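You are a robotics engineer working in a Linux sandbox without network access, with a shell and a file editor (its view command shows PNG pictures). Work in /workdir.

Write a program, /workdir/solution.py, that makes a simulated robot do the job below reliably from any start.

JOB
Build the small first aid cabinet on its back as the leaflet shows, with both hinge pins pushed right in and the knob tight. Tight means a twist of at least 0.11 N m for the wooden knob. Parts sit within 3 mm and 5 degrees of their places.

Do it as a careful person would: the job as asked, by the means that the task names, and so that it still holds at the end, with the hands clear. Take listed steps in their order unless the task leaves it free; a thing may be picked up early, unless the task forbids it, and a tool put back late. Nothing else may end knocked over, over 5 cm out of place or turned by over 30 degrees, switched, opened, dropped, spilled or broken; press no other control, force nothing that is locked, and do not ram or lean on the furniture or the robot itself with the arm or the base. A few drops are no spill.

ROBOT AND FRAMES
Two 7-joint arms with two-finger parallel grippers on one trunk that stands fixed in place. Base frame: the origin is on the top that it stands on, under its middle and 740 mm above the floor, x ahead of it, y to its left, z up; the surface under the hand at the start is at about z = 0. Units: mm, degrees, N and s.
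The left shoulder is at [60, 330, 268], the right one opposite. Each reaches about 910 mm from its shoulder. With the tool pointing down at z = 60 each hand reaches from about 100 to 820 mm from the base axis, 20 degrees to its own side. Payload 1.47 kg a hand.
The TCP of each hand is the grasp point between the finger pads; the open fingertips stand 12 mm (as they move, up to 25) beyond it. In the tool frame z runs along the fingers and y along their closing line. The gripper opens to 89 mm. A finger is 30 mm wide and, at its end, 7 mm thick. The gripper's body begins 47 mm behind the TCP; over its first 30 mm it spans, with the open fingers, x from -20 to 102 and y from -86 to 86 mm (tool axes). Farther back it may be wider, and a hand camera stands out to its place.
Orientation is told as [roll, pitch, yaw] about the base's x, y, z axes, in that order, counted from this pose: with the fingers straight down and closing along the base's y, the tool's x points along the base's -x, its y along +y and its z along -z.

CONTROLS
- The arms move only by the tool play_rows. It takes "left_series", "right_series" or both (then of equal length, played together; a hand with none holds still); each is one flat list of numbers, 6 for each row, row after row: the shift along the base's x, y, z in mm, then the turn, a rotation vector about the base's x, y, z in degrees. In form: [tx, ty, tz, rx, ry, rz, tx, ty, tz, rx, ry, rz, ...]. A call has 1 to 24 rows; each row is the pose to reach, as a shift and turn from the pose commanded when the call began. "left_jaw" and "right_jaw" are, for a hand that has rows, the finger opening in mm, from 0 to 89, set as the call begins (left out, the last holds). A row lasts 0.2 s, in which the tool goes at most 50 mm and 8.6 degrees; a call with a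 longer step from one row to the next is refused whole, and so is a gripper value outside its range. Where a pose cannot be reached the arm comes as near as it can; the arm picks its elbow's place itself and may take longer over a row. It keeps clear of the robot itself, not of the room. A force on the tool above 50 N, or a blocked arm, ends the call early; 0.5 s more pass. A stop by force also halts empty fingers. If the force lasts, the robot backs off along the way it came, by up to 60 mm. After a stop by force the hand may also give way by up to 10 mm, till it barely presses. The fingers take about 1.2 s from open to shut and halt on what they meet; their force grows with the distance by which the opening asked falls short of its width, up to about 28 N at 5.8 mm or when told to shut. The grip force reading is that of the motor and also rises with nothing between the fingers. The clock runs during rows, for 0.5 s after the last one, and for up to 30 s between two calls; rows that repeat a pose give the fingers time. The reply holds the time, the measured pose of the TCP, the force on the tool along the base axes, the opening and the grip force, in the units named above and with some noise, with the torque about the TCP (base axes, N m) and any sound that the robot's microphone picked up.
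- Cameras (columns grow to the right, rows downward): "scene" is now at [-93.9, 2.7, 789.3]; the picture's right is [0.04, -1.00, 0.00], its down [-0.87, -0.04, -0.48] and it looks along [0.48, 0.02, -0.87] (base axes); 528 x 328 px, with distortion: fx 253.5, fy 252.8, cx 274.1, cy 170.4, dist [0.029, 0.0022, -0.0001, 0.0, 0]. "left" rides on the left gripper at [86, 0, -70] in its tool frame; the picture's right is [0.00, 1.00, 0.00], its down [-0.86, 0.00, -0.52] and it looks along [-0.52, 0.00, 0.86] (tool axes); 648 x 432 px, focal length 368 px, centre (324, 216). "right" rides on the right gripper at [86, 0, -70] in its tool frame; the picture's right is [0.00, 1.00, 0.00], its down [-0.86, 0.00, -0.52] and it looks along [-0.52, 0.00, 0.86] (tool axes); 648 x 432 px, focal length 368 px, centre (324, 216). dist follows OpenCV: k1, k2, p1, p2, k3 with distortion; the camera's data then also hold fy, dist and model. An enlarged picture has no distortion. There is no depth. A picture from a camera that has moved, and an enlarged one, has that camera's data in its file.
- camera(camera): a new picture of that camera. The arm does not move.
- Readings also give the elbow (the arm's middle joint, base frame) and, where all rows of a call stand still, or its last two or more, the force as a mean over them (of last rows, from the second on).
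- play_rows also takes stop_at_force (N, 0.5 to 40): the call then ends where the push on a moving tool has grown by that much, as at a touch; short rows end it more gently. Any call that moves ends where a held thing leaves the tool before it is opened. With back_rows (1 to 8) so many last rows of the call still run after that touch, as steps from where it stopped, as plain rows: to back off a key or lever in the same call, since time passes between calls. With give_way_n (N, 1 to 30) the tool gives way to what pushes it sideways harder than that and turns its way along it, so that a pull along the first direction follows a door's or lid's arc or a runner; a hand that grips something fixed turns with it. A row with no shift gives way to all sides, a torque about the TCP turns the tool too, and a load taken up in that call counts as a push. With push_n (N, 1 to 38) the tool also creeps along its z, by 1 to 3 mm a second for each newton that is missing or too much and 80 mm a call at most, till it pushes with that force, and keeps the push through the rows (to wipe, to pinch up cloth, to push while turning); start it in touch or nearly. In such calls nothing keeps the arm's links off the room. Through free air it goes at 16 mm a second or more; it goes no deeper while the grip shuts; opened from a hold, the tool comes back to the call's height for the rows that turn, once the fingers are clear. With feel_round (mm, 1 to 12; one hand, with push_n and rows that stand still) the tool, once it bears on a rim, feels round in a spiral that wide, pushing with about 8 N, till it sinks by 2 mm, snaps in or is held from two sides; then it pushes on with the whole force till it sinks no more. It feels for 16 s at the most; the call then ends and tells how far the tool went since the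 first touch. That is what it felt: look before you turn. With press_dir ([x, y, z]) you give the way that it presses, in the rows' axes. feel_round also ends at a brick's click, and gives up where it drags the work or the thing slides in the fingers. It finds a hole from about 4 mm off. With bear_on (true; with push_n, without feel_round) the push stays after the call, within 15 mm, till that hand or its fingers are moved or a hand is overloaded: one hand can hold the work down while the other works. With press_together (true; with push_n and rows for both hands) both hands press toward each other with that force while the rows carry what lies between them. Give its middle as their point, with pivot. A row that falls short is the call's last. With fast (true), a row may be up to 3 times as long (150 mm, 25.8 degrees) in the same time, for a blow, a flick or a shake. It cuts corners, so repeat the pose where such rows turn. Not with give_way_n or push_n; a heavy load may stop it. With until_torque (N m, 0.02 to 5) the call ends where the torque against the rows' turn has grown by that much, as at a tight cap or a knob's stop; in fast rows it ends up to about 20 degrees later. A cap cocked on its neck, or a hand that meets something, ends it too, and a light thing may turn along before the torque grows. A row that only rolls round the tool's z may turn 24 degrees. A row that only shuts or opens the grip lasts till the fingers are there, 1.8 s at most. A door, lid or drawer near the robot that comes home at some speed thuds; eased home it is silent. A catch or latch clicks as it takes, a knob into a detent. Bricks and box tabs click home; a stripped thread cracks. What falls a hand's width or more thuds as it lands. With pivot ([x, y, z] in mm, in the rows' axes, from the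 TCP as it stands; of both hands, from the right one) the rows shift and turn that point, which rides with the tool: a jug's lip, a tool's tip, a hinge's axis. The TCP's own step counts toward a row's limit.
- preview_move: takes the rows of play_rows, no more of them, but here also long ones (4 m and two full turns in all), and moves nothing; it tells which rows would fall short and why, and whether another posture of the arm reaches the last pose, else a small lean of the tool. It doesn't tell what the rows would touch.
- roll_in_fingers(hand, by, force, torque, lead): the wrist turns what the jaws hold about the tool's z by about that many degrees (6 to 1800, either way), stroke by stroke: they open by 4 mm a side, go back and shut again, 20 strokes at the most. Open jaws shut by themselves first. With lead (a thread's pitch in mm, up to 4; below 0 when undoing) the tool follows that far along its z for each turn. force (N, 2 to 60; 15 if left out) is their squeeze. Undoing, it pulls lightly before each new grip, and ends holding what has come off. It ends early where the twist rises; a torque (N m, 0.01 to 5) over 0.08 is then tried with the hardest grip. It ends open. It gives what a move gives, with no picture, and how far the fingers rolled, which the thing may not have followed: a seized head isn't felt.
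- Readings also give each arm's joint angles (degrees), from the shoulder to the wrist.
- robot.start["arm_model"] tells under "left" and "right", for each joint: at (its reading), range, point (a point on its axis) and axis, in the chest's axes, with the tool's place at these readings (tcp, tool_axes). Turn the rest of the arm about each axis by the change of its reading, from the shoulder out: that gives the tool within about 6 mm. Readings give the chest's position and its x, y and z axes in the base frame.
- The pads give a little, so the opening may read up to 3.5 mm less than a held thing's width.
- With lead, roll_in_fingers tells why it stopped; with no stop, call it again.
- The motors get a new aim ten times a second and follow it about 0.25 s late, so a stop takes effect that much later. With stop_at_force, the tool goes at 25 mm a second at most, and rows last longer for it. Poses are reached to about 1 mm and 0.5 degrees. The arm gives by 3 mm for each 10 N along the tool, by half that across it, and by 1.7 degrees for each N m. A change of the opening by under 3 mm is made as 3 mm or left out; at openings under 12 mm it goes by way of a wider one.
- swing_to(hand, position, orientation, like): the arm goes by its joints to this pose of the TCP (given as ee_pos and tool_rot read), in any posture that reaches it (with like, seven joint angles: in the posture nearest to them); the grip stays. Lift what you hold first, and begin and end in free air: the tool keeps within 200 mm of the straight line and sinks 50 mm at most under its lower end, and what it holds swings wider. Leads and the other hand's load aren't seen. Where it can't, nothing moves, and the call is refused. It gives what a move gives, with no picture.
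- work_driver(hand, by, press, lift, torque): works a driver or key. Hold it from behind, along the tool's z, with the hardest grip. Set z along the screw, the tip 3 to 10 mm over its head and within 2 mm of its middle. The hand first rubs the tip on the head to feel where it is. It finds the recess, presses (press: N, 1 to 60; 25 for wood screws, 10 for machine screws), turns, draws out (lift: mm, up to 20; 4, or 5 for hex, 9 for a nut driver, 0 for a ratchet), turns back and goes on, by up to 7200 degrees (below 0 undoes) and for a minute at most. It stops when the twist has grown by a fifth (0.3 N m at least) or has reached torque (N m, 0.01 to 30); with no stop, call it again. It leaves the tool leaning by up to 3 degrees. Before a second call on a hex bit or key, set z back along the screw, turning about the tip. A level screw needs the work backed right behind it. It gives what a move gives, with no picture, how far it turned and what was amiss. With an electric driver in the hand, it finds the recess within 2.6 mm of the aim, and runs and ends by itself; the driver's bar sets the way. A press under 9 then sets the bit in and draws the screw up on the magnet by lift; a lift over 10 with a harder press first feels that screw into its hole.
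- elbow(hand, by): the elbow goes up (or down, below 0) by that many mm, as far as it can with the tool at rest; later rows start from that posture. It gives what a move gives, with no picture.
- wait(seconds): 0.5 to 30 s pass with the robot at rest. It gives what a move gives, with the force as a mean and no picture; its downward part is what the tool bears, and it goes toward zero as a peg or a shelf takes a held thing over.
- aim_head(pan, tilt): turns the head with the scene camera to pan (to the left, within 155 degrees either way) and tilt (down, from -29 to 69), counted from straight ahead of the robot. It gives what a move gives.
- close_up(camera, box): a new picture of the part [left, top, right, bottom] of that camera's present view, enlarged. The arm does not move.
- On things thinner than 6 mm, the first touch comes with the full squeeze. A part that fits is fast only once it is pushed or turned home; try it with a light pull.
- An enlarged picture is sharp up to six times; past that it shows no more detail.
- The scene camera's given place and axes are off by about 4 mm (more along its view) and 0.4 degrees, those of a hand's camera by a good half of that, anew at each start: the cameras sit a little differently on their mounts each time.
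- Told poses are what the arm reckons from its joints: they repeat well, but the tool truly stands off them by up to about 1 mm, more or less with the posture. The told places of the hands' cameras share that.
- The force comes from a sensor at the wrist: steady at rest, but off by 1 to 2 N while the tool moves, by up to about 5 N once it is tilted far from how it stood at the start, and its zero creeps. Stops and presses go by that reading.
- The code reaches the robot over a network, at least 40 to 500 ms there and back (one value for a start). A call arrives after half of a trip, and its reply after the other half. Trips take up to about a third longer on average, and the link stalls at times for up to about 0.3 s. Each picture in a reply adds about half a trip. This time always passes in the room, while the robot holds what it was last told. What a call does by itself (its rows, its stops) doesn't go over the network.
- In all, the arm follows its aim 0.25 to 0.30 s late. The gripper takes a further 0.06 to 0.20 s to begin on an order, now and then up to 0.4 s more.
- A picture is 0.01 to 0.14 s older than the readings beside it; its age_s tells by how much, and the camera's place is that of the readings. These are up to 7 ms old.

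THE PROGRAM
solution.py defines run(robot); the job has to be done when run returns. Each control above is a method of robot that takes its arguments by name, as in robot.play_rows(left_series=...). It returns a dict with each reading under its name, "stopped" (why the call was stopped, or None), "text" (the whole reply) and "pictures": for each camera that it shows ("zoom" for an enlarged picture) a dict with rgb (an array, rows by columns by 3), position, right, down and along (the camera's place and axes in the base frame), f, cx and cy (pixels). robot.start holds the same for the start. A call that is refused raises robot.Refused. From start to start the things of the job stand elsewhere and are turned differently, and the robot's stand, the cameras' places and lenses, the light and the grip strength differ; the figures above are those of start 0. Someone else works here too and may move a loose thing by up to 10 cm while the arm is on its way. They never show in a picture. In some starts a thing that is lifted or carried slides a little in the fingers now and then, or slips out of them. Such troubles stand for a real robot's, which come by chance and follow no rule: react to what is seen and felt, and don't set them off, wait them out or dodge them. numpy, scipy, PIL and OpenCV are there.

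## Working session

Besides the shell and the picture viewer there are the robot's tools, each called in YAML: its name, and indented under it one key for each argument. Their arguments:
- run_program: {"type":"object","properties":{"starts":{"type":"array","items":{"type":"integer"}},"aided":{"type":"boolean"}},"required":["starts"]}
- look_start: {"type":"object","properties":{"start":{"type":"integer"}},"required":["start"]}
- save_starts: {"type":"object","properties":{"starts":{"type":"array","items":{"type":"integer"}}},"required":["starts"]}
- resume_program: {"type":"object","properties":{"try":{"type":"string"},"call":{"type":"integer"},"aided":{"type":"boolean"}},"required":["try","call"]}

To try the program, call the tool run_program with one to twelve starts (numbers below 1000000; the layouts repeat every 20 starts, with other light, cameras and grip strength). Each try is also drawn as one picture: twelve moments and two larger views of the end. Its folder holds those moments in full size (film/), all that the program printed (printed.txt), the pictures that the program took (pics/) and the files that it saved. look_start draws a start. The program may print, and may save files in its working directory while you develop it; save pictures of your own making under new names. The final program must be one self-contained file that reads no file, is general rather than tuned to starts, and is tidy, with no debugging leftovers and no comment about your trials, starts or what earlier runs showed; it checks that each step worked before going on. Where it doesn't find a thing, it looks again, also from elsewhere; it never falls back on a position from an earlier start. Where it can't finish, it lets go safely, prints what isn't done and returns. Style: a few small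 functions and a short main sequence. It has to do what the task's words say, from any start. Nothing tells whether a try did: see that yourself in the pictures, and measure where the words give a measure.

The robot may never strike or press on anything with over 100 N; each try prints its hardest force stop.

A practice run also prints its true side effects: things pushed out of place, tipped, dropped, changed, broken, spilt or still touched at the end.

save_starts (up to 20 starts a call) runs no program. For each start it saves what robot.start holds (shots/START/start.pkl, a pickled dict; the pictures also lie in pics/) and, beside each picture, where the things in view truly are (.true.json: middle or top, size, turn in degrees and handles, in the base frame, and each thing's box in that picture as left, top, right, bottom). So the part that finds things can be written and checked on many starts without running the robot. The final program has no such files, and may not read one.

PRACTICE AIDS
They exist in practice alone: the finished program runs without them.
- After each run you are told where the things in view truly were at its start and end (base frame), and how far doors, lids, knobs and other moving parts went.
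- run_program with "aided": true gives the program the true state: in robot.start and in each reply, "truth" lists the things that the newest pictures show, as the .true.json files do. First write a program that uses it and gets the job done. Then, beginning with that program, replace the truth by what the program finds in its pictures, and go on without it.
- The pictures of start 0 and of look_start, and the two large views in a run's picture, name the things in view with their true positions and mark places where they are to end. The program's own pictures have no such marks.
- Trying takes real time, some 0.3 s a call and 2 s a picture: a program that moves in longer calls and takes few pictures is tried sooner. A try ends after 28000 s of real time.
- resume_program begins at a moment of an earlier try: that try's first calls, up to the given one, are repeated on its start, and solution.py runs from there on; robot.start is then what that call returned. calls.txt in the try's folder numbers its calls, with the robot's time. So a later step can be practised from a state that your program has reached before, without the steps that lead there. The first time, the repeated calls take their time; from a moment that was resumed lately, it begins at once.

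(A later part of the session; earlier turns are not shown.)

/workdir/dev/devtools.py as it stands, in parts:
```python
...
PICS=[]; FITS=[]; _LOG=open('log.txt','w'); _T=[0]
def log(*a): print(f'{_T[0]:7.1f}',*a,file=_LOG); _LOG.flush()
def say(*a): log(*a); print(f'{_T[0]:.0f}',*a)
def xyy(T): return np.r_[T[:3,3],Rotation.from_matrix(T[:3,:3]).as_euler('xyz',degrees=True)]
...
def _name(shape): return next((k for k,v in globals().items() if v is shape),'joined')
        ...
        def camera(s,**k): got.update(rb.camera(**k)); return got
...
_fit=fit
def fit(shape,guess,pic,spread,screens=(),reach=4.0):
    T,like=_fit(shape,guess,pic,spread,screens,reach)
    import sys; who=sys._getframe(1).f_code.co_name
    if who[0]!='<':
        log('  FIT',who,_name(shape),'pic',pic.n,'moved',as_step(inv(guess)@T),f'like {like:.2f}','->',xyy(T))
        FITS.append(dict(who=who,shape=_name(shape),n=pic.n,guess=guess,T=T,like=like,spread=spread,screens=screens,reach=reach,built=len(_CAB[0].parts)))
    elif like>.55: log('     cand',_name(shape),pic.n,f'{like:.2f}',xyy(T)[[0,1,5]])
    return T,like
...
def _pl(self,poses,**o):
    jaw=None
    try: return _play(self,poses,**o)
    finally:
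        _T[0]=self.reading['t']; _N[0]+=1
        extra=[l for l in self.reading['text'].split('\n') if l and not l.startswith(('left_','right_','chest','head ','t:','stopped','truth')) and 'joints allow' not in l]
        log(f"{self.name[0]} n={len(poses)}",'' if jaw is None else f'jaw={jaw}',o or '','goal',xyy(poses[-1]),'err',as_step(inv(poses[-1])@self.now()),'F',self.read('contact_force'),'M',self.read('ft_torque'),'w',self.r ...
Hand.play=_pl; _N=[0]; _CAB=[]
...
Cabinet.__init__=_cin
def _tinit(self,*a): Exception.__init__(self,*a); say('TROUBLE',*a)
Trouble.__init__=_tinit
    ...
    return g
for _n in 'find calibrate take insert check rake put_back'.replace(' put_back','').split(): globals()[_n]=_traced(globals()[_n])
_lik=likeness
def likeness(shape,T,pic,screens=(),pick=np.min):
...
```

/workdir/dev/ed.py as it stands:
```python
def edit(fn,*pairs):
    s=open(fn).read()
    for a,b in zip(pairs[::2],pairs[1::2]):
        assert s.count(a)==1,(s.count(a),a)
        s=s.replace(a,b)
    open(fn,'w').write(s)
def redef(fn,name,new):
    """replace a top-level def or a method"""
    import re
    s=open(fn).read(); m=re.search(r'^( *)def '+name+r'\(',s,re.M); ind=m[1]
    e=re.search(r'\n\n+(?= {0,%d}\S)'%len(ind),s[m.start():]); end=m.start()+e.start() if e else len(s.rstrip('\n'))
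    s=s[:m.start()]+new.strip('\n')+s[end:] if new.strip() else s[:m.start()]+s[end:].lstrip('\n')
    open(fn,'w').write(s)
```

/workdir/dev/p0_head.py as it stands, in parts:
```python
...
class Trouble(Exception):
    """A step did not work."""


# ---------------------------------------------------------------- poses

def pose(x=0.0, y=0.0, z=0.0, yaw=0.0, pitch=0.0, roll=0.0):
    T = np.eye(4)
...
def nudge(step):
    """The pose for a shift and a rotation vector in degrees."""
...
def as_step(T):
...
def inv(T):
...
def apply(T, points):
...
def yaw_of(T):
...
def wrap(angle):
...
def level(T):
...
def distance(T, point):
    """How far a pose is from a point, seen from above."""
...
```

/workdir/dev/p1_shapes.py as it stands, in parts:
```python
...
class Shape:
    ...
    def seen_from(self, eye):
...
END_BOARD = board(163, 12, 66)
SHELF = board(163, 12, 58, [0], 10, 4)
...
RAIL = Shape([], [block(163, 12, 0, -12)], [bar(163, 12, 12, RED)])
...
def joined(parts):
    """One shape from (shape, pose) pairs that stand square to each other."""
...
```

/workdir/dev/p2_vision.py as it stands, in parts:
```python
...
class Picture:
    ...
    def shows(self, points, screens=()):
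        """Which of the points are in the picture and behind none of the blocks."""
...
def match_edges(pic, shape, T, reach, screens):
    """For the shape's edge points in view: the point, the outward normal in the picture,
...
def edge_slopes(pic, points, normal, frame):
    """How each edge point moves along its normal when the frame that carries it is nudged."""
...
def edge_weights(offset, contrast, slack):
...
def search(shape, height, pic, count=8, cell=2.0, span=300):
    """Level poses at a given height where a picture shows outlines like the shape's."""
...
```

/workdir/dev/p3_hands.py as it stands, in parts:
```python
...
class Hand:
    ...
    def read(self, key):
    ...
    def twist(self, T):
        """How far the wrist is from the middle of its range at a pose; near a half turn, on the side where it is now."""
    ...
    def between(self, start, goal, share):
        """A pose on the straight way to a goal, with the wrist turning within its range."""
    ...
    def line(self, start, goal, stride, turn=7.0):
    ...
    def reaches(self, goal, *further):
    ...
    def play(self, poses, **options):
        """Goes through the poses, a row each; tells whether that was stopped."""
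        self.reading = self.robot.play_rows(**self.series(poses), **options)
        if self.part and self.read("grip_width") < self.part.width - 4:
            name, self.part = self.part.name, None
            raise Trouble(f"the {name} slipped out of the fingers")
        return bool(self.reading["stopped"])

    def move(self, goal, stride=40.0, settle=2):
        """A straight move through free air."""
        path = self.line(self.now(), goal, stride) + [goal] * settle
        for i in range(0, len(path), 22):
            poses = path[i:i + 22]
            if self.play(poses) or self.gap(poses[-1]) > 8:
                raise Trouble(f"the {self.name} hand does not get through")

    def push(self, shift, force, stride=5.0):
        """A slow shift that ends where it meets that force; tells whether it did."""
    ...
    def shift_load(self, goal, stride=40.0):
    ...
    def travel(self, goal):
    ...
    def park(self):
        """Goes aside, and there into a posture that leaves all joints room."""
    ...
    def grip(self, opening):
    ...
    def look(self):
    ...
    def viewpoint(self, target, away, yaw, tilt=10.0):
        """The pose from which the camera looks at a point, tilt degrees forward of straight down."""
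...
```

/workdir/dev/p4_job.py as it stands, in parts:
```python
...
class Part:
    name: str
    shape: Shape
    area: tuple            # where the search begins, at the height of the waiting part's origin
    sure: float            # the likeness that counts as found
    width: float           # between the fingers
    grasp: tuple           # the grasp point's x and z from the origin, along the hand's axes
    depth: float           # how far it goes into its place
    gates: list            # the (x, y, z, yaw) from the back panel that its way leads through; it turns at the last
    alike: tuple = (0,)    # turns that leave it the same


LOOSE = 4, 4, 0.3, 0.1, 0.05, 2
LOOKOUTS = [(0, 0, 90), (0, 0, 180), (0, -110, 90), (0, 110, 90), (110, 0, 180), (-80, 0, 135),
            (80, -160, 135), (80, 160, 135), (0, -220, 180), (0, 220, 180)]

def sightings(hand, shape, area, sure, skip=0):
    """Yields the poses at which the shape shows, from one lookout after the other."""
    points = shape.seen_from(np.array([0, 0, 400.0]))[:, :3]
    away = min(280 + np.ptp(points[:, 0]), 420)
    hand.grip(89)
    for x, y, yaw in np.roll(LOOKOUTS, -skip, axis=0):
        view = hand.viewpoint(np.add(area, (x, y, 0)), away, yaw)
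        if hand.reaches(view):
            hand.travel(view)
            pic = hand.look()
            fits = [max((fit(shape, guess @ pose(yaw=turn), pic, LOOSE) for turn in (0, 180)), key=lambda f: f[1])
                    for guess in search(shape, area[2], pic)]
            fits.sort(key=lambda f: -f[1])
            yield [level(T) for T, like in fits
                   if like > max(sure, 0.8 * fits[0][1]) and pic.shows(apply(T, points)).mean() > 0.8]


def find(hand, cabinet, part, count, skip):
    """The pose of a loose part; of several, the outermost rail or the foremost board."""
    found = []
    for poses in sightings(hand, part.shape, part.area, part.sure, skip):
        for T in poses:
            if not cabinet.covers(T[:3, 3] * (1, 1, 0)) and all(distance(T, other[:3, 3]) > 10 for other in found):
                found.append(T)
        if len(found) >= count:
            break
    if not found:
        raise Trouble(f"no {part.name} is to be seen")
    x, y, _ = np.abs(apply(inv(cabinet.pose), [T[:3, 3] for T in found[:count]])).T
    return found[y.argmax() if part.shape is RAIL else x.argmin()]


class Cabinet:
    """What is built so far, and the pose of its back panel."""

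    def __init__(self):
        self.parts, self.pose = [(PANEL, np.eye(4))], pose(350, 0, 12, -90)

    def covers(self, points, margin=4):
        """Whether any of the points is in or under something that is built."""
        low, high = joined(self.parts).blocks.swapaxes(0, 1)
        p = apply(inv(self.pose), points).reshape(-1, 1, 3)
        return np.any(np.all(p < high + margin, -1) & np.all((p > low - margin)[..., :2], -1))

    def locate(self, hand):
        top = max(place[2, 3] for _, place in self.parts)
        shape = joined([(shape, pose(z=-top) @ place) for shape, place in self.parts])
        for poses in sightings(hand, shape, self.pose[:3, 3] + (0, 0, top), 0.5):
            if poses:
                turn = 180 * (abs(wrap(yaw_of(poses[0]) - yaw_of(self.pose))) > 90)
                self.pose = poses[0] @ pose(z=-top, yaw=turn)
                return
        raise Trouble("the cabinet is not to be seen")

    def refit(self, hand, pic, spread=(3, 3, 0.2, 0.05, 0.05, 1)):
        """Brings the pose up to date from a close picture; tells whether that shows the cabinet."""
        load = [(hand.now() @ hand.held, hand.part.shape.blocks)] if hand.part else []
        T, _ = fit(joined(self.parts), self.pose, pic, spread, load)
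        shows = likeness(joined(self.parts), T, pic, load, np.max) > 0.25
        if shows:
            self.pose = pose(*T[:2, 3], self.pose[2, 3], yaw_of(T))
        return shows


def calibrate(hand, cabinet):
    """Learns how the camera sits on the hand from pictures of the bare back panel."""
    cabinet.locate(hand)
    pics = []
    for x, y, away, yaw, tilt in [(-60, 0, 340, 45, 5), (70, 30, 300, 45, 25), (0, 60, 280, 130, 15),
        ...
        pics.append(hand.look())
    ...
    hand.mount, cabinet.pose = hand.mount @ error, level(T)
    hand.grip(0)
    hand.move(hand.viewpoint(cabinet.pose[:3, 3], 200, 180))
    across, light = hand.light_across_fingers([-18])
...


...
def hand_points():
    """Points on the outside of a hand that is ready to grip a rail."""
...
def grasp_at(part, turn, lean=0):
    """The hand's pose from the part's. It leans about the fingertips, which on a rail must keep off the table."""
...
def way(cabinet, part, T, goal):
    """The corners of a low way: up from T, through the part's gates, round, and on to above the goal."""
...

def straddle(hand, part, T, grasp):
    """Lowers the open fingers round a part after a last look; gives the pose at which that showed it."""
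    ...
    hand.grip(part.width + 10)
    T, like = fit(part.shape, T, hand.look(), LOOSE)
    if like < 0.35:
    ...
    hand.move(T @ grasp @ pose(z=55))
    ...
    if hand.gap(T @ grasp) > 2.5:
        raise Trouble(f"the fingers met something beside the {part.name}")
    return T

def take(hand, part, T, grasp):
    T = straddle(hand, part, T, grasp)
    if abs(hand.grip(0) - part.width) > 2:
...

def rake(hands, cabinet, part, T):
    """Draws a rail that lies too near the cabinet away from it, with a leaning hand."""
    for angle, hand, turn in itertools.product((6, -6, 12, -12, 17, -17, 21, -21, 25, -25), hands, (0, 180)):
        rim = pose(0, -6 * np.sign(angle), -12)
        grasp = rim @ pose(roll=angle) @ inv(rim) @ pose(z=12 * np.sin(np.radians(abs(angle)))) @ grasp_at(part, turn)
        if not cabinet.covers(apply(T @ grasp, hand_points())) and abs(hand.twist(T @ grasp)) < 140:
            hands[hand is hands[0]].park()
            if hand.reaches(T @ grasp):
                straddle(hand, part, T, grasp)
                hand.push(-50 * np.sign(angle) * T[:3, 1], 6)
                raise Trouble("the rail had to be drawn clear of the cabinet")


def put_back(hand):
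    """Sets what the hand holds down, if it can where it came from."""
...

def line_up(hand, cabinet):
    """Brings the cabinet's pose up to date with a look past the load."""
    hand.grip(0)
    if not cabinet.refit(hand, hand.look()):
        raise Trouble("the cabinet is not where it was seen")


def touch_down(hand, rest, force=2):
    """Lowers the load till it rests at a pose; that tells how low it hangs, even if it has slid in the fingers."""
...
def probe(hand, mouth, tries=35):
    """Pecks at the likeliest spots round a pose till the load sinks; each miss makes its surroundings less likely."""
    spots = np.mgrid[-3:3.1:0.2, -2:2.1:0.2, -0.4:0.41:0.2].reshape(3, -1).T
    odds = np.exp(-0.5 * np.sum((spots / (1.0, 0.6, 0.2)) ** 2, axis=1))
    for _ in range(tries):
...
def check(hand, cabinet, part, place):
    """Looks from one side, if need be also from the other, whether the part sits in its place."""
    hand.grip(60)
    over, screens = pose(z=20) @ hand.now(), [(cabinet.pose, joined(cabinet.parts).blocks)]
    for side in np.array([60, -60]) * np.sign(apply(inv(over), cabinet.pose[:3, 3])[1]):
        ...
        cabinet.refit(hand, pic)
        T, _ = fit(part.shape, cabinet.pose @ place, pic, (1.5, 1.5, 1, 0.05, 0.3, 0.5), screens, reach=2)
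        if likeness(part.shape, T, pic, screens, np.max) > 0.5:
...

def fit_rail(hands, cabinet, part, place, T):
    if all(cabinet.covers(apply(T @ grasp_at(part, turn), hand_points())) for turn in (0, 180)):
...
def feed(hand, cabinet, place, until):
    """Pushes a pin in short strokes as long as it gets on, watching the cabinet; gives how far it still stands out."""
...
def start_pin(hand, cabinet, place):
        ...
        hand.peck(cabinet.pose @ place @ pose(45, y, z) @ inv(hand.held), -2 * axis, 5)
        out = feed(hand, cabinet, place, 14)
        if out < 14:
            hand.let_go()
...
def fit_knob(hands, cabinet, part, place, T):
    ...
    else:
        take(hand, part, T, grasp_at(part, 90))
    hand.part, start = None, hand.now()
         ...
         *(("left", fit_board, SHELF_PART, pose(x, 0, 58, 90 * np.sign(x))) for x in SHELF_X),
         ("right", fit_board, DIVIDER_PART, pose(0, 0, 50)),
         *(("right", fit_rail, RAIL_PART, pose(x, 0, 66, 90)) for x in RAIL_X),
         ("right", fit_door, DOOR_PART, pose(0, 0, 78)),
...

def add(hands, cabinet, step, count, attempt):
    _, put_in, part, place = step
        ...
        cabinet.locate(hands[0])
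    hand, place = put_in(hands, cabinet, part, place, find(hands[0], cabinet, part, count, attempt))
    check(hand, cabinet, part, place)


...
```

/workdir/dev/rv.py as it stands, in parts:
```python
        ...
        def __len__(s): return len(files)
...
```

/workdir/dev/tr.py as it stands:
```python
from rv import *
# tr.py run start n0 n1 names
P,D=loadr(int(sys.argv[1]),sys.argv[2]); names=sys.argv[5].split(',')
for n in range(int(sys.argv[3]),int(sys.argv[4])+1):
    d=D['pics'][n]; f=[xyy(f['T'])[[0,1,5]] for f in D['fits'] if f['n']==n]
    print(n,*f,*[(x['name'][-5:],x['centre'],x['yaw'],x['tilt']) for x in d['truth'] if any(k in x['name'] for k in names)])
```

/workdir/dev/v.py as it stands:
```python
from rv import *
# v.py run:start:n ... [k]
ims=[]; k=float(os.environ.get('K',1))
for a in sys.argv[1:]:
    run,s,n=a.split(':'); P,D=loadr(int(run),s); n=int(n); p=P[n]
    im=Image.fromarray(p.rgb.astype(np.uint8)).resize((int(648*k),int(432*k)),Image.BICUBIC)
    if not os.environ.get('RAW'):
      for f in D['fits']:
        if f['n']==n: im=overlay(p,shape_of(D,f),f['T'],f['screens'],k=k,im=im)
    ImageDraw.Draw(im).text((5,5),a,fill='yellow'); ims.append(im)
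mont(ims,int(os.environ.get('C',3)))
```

```bash
cd /workdir/dev; W=140 ./lg 33 15 0 1100 'PROBE|refit|MOUNT|TIPS|cand joined.* 0.[89]'; python3 tr.py 33 15 53 54 panel,side | sed 's/\.0\b//g'; K=1.4 C=2 python3 v.py 33:15:53 33:15:54 33:15:67 33:15:68
```

```text
 18.9 cand joined 0 0.99 [377.91 25.24 -92.12]
 18.9 cand joined 0 0.99 [377.91 25.24 87.88]
 37.8 MOUNT [1.69 2.66 1.45 0.2 0.18 -0.07] [381.05 24.37 12.31 -0. -0.02 -92.07]
 42.9 TIPS right [-5.95 5.9] -0.02
 76.4 MOUNT [-0.16 -1.43 0.45 -0.07 -0. 0.2] [380.2 24.06 12.14 -0.03 -0.03 -92.13]
 81.6 TIPS left [-5.65 5.85] 0.1
 134.8 FIT refit joined pic 24 moved [0.18 0.1 0.19 -0.01 -0. 0.02] like 0.97 -> [380.3 23.87 12.33 -0.01 -0. -92.1]
 183.4 PROBE left plain side True 19 [0.21 0.86 0.]
 191.8 FIT refit joined pic 25 moved [-0.65 -0.79 -0.08 -0.03 -0.02 -0.15] like 0.91 -> [379.53 24.55 12.07 -0.03 -0.02 -92.25]
 241.4 FIT refit joined pic 34 moved [-1.35 0.26 -0.11 0. 0. -0.19] like 0.95 -> [379.84 25.89 12.04 0. 0. -92.44]
 267.8 PROBE left hinge side True 9 [0.78 0.1 0.04]
 275.3 FIT refit joined pic 35 moved [1.14 -0.01 -0.56 -0.01 -0.04 -0.06] like 0.84 -> [379.78 24.76 11.58 -0.01 -0.04 -92.49]
 335.1 FIT refit joined pic 44 moved [-0.38 -0.27 0.01 -0.02 0.01 0.03] like 0.94 -> [379.53 25.15 12.15 -0.02 0.01 -92.46]
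 344.1 PROBE left end board True 2 [0.91 -0.65 0.06]
 354.2 FIT refit joined pic 45 moved [-0.19 0.47 0.13 -0.04 -0.06 -0.13] like 0.64 -> [380.01 25.32 12.27 -0.04 -0.06 -92.59]
 401.5 FIT refit joined pic 53 moved [-0.96 0.43 0.47 -0.05 0.01 -0.7] like 0.62 -> [380.48 26.26 12.61 -0.05 0.01 -93.29]
 483.1 PROBE left end board False 35 [-1.6 0.5 0.39]
 486.5 FIT refit joined pic 54 moved [0.54 0.85 0.64 -0.08 -0.01 0.22] like 0.80 -> [381.3 25.67 12.78 -0.08 -0.01 -93.07]
 574.1 PROBE left end board False 35 [-0.23 -1.05 0.27]
 654.0 FIT refit joined pic 67 moved [-0.75 0.77 0.13 -0.02 0. 0.03] like 0.76 -> [379.93 25.87 12.02 -0.02 0. -92.63]
 742.7 PROBE left end board False 35 [-0.89 -0.9 0.23]
 746.2 FIT refit joined pic 68 moved [-0.56 0.47 0.62 -0.06 -0.01 -0.48] like 0.75 -> [380.43 26.41 12.51 -0.06 -0.01 -93.11]
 822.6 PROBE left end board False 35 [1.07 -0.78 0.01]
 908.9 FIT refit joined pic 82 moved [-0.25 0.42 0.45 -0.04 0.01 -0.15] like 0.75 -> [379.65 26.57 12.13 -0.04 0.01 -92.37]
 917.5 PROBE left end board True 2 [-0.35 0.03 0.07]
 926.8 FIT refit joined pic 83 moved [0.39 0.19 0.42 -0.11 -0. 0.11] like 0.91 -> [379.83 26.17 12.1 -0.11 -0. -92.27]
 972.9 FIT refit joined pic 92 moved [0.05 -0.12 0.27 -0.05 -0.09 -0.11] like 0.80 -> [379.7 26.12 11.95 -0.05 -0.09 -92.38]
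 979.3 PROBE left shelf True 1 [0.8 -0.13 0.08]
 989.0 FIT refit joined pic 93 moved [-0.59 0.4 0.28 -0.07 -0.04 0.11] like 0.79 -> [380.13 26.69 11.96 -0.07 -0.04 -92.27]
 1049.1 FIT refit joined pic 105 moved [-0.11 -0.45 0.51 -0.04 -0.02 0.09] like 0.84 -> [379.68 26.82 12.2 -0.04 -0.02 -92.18]
 1057.4 PROBE left shelf True 2 [0.3 0.27 -0.02]
 1066.7 FIT refit joined pic 106 moved [0.05 -0.13 0.14 0. -0.08 0.02] like 0.85 -> [379.54 26.78 11.82 0. -0.08 -92.16]
53 [380.48  26.26 -93.29] ('panel', [381, 25, 6], -92, 0) (' side', [291, 29, 46], -93, 0) (' side', [463, 22, 40], 87, 0)
54 [381.3   25.67 -93.07] ('panel', [381, 25, 6], -92, 0) (' side', [291, 29, 46], -93, 0) (' side', [464, 21, 40], 87, 0)
```

View /workdir/pics/a.png

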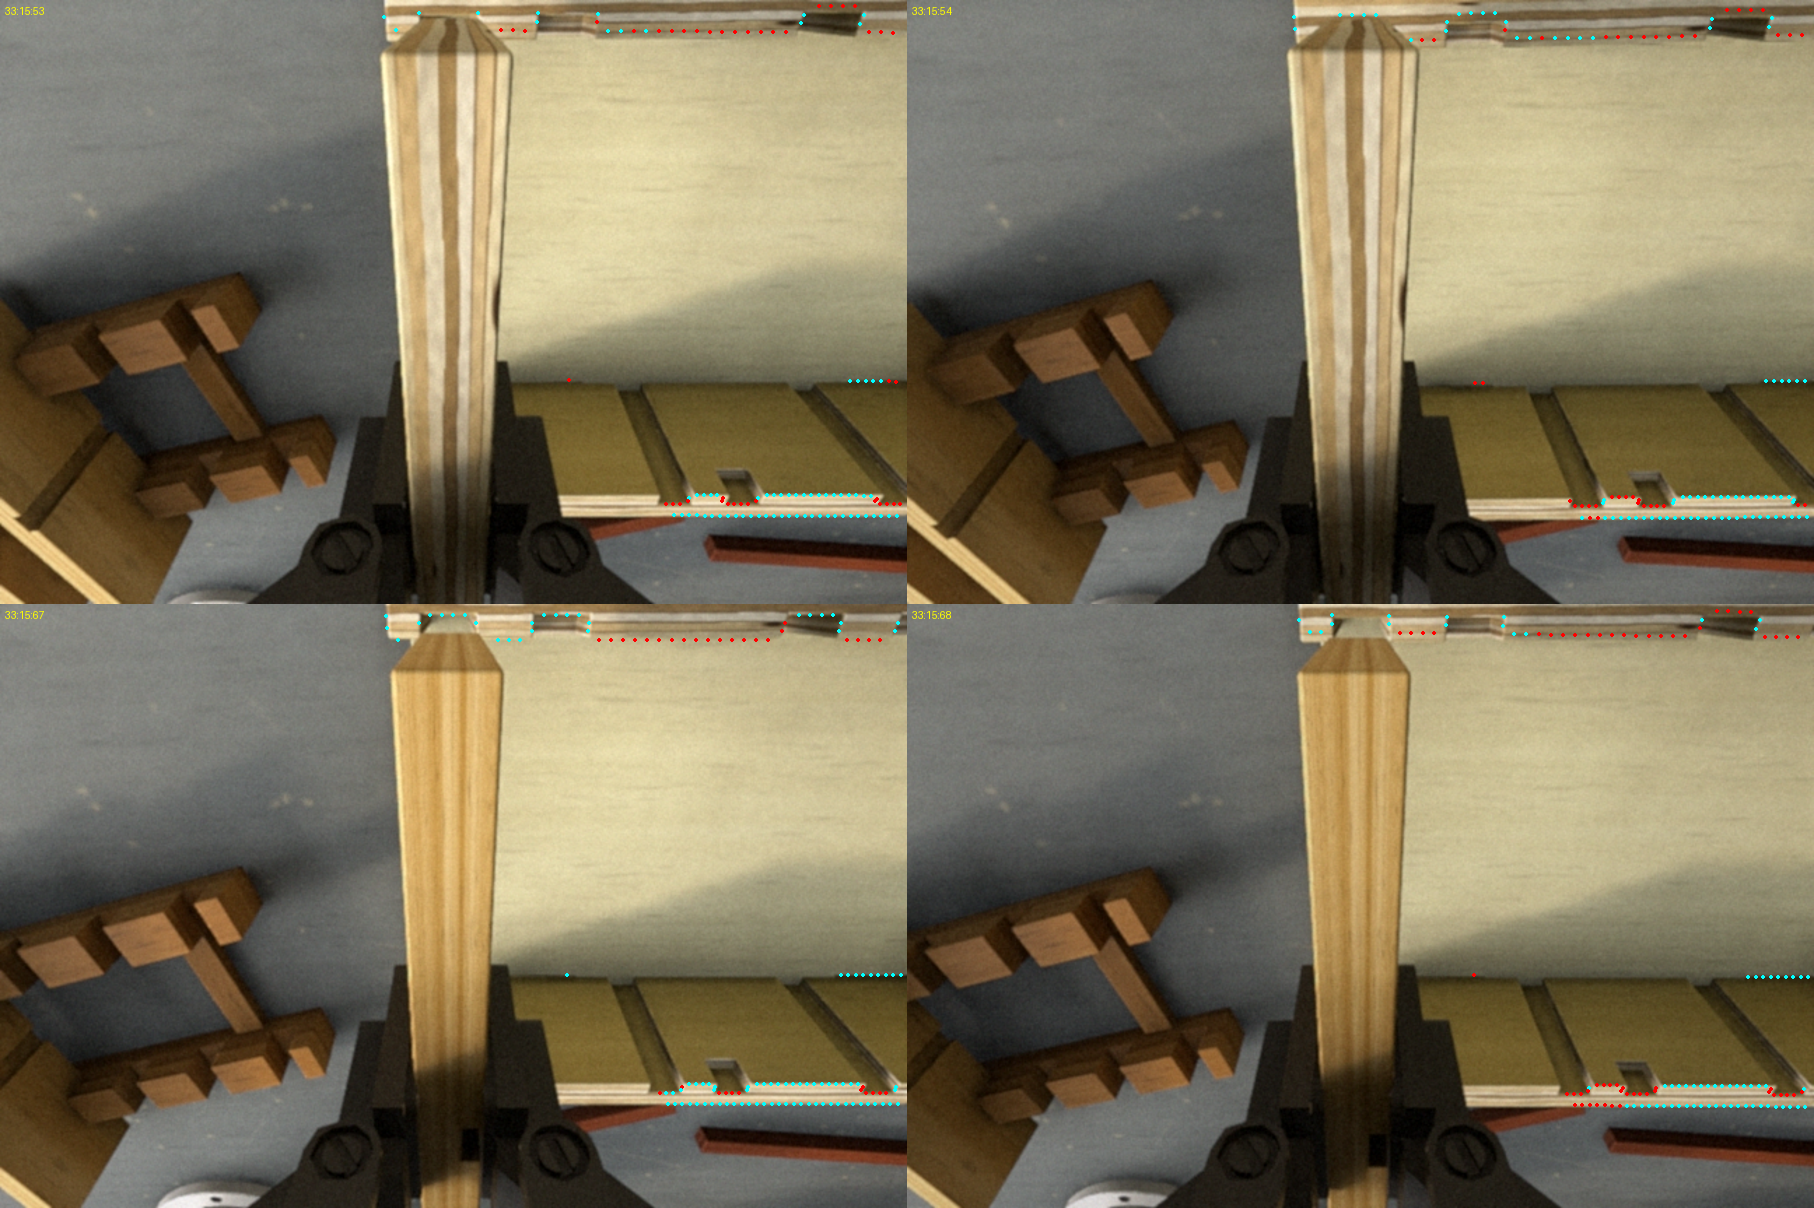

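```bash
cd /workdir/dev; python3 - <<'E'
from ed import *
edit('p0_head.py','''    """A step did not work."""
''','''    """A step did not work."""


class Blocked(Trouble):
    """A hand did not get where it was sent."""
''')
redef('p2_vision.py','fit','''
def fit(shape, guess, pics, spread, screens=(), reach=4.0):
    """The pose near the guess that suits the pictures best, and its likeness in the worst of them.
    spread is how far the guess may be off along and about its own axes."""
    T, bleed = guess, 0.0
    prior = np.diag(1 / np.r_[spread, 0.1] ** 2)
    for now in np.geomspace(reach, 0.5, 9):
        H, g = prior.copy(), -prior @ np.r_[as_step(inv(guess) @ T), bleed]
        for pic in pics:
            points, normal, offset, contrast = match_edges(pic, shape, T, now, screens)
            scale = pic.f / np.linalg.norm(points - pic.camera[:3, 3], axis=1)
            J = np.c_[edge_slopes(pic, points, normal, T), np.ones(len(points))]
            w = edge_weights(offset - bleed, contrast, np.maximum(0.8 * now * scale, 0.8))
            H += J.T @ (J * w[:, None])
            g += J.T @ (w * (offset - bleed))
        step = np.linalg.solve(H, g)
        T, bleed = T @ nudge(step[:6]), bleed + step[6]
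    return T, min(likeness(shape, T, pic, screens) for pic in pics)
''')
edit('p3_hands.py','raise Trouble(f"the {self.name} hand does not get through")','raise Blocked(f"the {self.name} hand does not get through")',
'''        if self.part and self.read("grip_width") < self.part.width - 4:
            name, self.part = self.part.name, None
            raise Trouble(f"the {name} slipped out of the fingers")
''','''        if self.part:
            self.part.last = self.now() @ self.held
            if self.read("grip_width") < self.part.width - 4:
                name, self.part = self.part.name, None
                raise Trouble(f"the {name} slipped out of the fingers")
''')
f='p4_job.py'
edit(f,'''    alike: tuple = (0,)    # turns that leave it the same
''','''    alike: tuple = (0,)    # turns that leave it the same
    last: object = None    # where it was last held, as long as it is not built in
''','LOOSE = 4, 4, 0.3, 0.1, 0.05, 2\n','LOOSE, ANYHOW = (4, 4, 0.3, 0.1, 0.05, 2), (8, 8, 15, 3, 10, 5)\n',
'fit(joined(self.parts), self.pose, pic, spread, load)','fit(joined(self.parts), self.pose, [pic], spread, load)',
'fit(part.shape, T, hand.look(), LOOSE)','fit(part.shape, T, [hand.look()], LOOSE, cabinet.screens())',
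'def straddle(hand, part, T, grasp):','def straddle(hand, cabinet, part, T, grasp):',
'''def take(hand, part, T, grasp):
    T = straddle(hand, part, T, grasp)''','''def take(hand, cabinet, part, T, grasp):
    T = straddle(hand, cabinet, part, T, grasp)''','take(hand, part, T, grasp_at(part, 90))','take(hand, cabinet, part, T, grasp_at(part, 90))',
'raise Trouble(f"the fingers met something beside','raise Blocked(f"the fingers met something beside',
'fit(part.shape, cabinet.pose @ place, pic, (1.5','fit(part.shape, cabinet.pose @ place, [pic], (1.5',
'[(cabinet.pose, joined(cabinet.parts).blocks)]','cabinet.screens()',
'''    def locate(self, hand):''','''    def screens(self):
        return [(self.pose, joined(self.parts).blocks)]

    def includes(self, T):
        """Whether a pose is that of a part that is built in."""
        return any(np.linalg.norm((self.pose @ place - T)[:3, 3]) < 10 for _, place in self.parts)

    def locate(self, hand):''',
'''        for poses in sightings(hand, shape, self.pose[:3, 3] + (0, 0, top), 0.5):
            if poses:
''','''        for pic in lookouts(hand, self.pose[:3, 3] + (0, 0, top), 420):
            poses = sightings(shape, self.pose[2, 3] + top, pic, 0.5)
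            if poses:
''')
redef(f,'sightings','''
def lookouts(hand, point, away, skip=0):
    """Yields pictures of the surroundings of a point, from one side after the other."""
    hand.grip(89)
    for x, y, yaw in np.roll(LOOKOUTS, -skip, axis=0):
        view = hand.viewpoint(np.add(point, (x, y, 0)), away, yaw)
        with suppress(Blocked):
            if hand.reaches(view):
                hand.travel(view)
                yield hand.look()


def in_view(shape, T, pic):
    return pic.shows(apply(T, shape.seen_from(np.array([0, 0, 400.0]))[:, :3])).mean() > 0.8


def sightings(shape, height, pic, sure):
    """The level poses at a given height at which a picture shows the whole shape, the surest first."""
    fits = sorted((max((fit(shape, guess @ pose(yaw=turn), [pic], LOOSE) for turn in (0, 180)), key=lambda f: f[1])
                   for guess in search(shape, height, pic)), key=lambda f: -f[1])
    return [level(T) for T, like in fits if like > max(sure, 0.8 * fits[0][1]) and in_view(shape, T, pic)]


def mistaken(part, T, pics):
    """Whether what passes for an end board is as low as a shelf in the stand."""
    return part.shape is END_BOARD and abs(fit(END_BOARD, T, pics, (4, 4, 10, 0.1, 0.05, 2))[0][2, 3] - 71) < 3.5
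''')
redef(f,'find','''
def find(hand, cabinet, part, count, skip):
    """The pose of a waiting part, if one is seen; of several the outermost, but of shelves the foremost."""
    found = []
    for pic in lookouts(hand, part.area, min(280 + np.ptp(part.shape.blocks[..., 0]), 420), skip):
        found += [T for T in sightings(part.shape, part.area[2], pic, part.sure)
                  if not cabinet.covers(T[:3, 3] * (1, 1, 0)) and not mistaken(part, T, [pic])
                  and all(distance(T, other[:3, 3]) > 10 for other in found)]
        if len(found) >= count:
            break
    return (min if part.shape is SHELF else max)(found[:count], key=lambda T: distance(T, cabinet.pose[:3, 3]), default=None)


def hunt(hand, cabinet, part, spot, skip):
    """The pose of a part that has strayed and may lie aslant on anything near a spot, if two pictures agree on one."""
    screens, tall = cabinet.screens(), -part.shape.blocks[0, 0, 2]
    for pic in lookouts(hand, (*spot[:2], 40 + tall), min(260 + np.ptp(part.shape.blocks[..., 0]), 420), skip):
        fits = [max((fit(part.shape, guess @ pose(yaw=turn), [pic], ANYHOW, screens, 6) for turn in (0, 180)), key=lambda f: f[1])
                for floor in (0, 20, 45, 75) for guess in search(part.shape, floor + tall, pic, count=4)]
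        fits = [(T, like) for T, like in fits if like > 0.8 * part.sure and in_view(part.shape, T, pic)
                and distance(T, spot) < 300 and not cabinet.includes(T)]
        if fits:
            T = max(fits, key=lambda f: f[1] - distance(f[0], spot) / 1000)[0]
            for other in itertools.islice(lookouts(hand, T[:3, 3], 260, 1), 2):
                U, like = fit(part.shape, T, [pic, other], ANYHOW, screens, 10)
                if like > 0.8 * part.sure and not cabinet.includes(U) and not mistaken(part, U, [pic, other]):
                    return level(U) if U[2, 2] > 0.999 else U
    return None
''')
redef(f,'fetch','''
def manners(hands, cabinet, part, T, place, aside):
    """Yields the (hand, grasp, turned place) by which a part can be brought: the nearer hand, upright and with the least twist first."""
    hands = sorted(hands, key=lambda hand: distance(T, hand.shoulder))
    for (hand, other), lean in itertools.product((hands, hands[::-1]), (0, 10, -10, 16, -16)):
        other.park()
        ways = [(grasp_at(part, turn, lean), P, way(cabinet, part, T, P @ aside))
                for turn in (0, 180) for P in (place @ pose(yaw=same) for same in part.alike)]
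        for grasp, P, corners in sorted(ways, key=lambda w: max(abs(hand.twist(U @ w[0])) for U in w[2])):
            if not cabinet.covers(apply(T @ grasp, hand_points())) and hand.reaches(*(U @ grasp for U in [T, *corners])):
                yield hand, grasp, P


def fetch(hands, cabinet, part, T, place, aside=np.eye(4)):
    """Brings a part to above and aside of its place. Gives the hand, and the place with the part turned as it is held."""
    for hand, grasp, P in itertools.islice(manners(hands, cabinet, part, T, place, aside), 8):
        with suppress(Blocked):
            take(hand, cabinet, part, T, grasp)
        if hand.part:
            hand.way = way(cabinet, part, hand.now() @ hand.held, P @ aside)
            carry(hand, hand.way)
            return hand, P
    if part.shape is RAIL:
        rake(hands, cabinet, part, T)
    raise Trouble(f"no hand can bring the {part.name} from where it lies")
''')
redef(f,'rake','''
def rake(hands, cabinet, part, T):
    """Draws a rail that lies too near the cabinet or the robot away from it, with a hand that leans sideways."""
    for angle, hand, turn in itertools.product((6, -6, 12, -12, 17, -17, 21, -21, 25, -25, 32, -32), hands, (0, 180)):
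        rim = pose(0, -6 * np.sign(angle), -12)
        grasp = rim @ pose(roll=angle) @ inv(rim) @ pose(z=12 * np.sin(np.radians(abs(angle)))) @ grasp_at(part, turn)
        if not cabinet.covers(apply(T @ grasp, hand_points())) and abs(hand.twist(T @ grasp)) < 140:
            hands[hand is hands[0]].park()
            with suppress(Blocked):
                if hand.reaches(T @ grasp):
                    straddle(hand, cabinet, part, T, grasp)
                    hand.push(-50 * np.sign(angle) * level(T)[:3, 1], 6)
                    return
''')
redef(f,'fit_rail','')
redef(f,'line_up','''
def line_up(hand, cabinet):
    """Brings the cabinet's pose up to date with a look past the load, from a little behind."""
    hand.grip(0)
    hand.move(hand.now() @ pose(-22, 0, 8), stride=8)
    if not cabinet.refit(hand, hand.look()):
        raise Trouble("the cabinet is not where it was seen")
''')
edit(f,'("right", fit_rail,','("right", fit_board,',
'''    line_up(hand, cabinet)
    touch_down(hand, cabinet.pose @ place @ pose(y=18)''','''    cabinet.refit(hand, hand.look())
    touch_down(hand, cabinet.pose @ place @ pose(y=18)''',
'''    spots = np.mgrid[-3:3.1:0.2, -2:2.1:0.2, -0.4:0.41:0.2].reshape(3, -1).T
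    odds = np.exp(-0.5 * np.sum((spots / (1.0, 0.6, 0.2)) ** 2, axis=1))''','''    spots = np.mgrid[-3.4:3.5:0.2, -2:2.1:0.2, -0.8:0.81:0.2].reshape(3, -1).T
    odds = np.exp(-0.5 * np.sum((spots / (1.0, 0.6, 0.25)) ** 2, axis=1))''',
'''        out = feed(hand, cabinet, place, 14)
        if out < 14:''','''        out = feed(hand, cabinet, place, 5)
        if out < 9:''',
'''    line_up(hand, cabinet)
    hand.shift_load(cabinet.pose @ place @ pose(out + 5, 0, 30))
    if hand.push((0, 0, -30), 5) or feed(hand, cabinet, place, -2) > 2:''','''    hand.grip(0)
    if hand.push((0, 0, -50), 5) or feed(hand, cabinet, place, -2) > 3.5:''',
'''    hand, place = put_in(hands, cabinet, part, place, find(hands[0], cabinet, part, count, attempt))
    check(hand, cabinet, part, place)
''','''    hand, place = put_in(hands, cabinet, part, place, look_for(hands, cabinet, part, count, attempt))
    check(hand, cabinet, part, place)
    part.last = None
''','''def add(hands''','''def look_for(hands, cabinet, part, count, attempt):
    """Looks for a part where it was last held, where it waits, and round the cabinet."""
    T = None if part.last is None else hunt(hands[0], cabinet, part, part.last[:3, 3], attempt - 1)
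    T = find(hands[0], cabinet, part, count, attempt) if T is None else T
    T = hunt(hands[0], cabinet, part, cabinet.pose[:3, 3], attempt) if T is None else T
    if T is None:
        raise Trouble(f"no {part.name} is to be seen")
    return T


def add(hands''')
edit('devtools.py',"""def fit(shape,guess,pic,spread,screens=(),reach=4.0):
    T,like=_fit(shape,guess,pic,spread,screens,reach)""","""def fit(shape,guess,pics,spread,screens=(),reach=4.0):
    T,like=_fit(shape,guess,pics,spread,screens,reach); pic=pics[-1]""","'find calibrate take insert check rake put_back'.replace(' put_back','').split()","'find hunt calibrate take insert check rake'.split()",
"elif like>.55: log('     cand',_name(shape),pic.n,f'{like:.2f}',xyy(T)[[0,1,5]])","elif like>.55: log('     cand',_name(shape),pic.n,f'{like:.2f}',xyy(T).round(1))",
"def _tinit(self,*a): Exception.__init__(self,*a); say('TROUBLE',*a)","def _tinit(self,*a): Exception.__init__(self,*a); (log if isinstance(self,Blocked) else say)('TROUBLE',*a)",
"(self.reading['stopped'] or '')[:150]","(self.reading['stopped'] or '').replace('approached as far as the arm can','')[:170]")
E
cat > drop.py <<'E'

# ---- dev only: drops
import random as _rnd
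_rnd.seed(_time.time()); DROP=globals().get('DROP',{'rail':.7,'door':.8,'hinge pin':.8}); _done=set()
_carry=carry
def carry(hand,corners):
    key=(hand.part.name,len(_CAB[0].parts))
    if key in _done or corners is not hand.way or _rnd.random()>DROP.get(hand.part.name,0):
        _done.add(key); return _carry(hand,corners)
    _done.add(key)
    pts=[hand.now()@hand.held]+list(corners); L=[max(np.linalg.norm((b-a)[:3,3]),abs(wrap(yaw_of(b)-yaw_of(a)))) for a,b in zip(pts,pts[1:])]
    u=_rnd.random()*sum(L); i=int(np.searchsorted(np.cumsum(L),u)); sh=(u-sum(L[:i]))/L[i]
    mid=hand.between(pts[i]@inv(hand.held),pts[i+1]@inv(hand.held),sh)
    _carry(hand,corners[:i]+[mid@hand.held])
    say('DROP',hand.part.name,'leg',i,round(sh,2),xyy(inv(_CAB[0].pose)@mid@hand.held).round())
    on=hand.line(hand.now(),pts[i+1]@inv(hand.held),4,4); on=(on+on[-1:]*3)[:3]
    hand.play(on,**{hand.name+'_jaw':hand.part.width+3.5}); hand.grip(0)
    say('   still held')
    return _carry(hand,corners[i:])
_hunt=hunt
def hunt(hand,cabinet,part,spot,skip):
    r=_hunt(hand,cabinet,part,spot,skip); t=PICS[-1]['truth'] or []
    c=sorted((x for x in t if part.name.split()[-1] in x['name'] and x['name']!='red knob' and 'rest' not in x['name']),key=lambda x:np.linalg.norm(x['centre'][:2]-(spot[:2] if r is None else r[:2,3])))[:1]
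    say('HUNT',part.name,PICS.__len__()-1,None if r is None else xyy(r).round(1),[(x['centre'],x['yaw'],x['tilt']) for x in c]); return r
E
./mk.sh devtools.py drop.py; grep -n "def way" -A14 p4_job.py | head -5
```

```text
154:def way(cabinet, part, T, goal):
155-    """The corners of a low way: up from T, through the part's gates, round, and on to above the goal."""
156-    gates, corners = [cabinet.pose @ pose(*gate) for gate in part.gates], [T]
157-    if cabinet.covers(np.linspace(T[:3, 3], gates[0][:3, 3]) * (1, 1, 0)):
158-        del gates[:-1]
```

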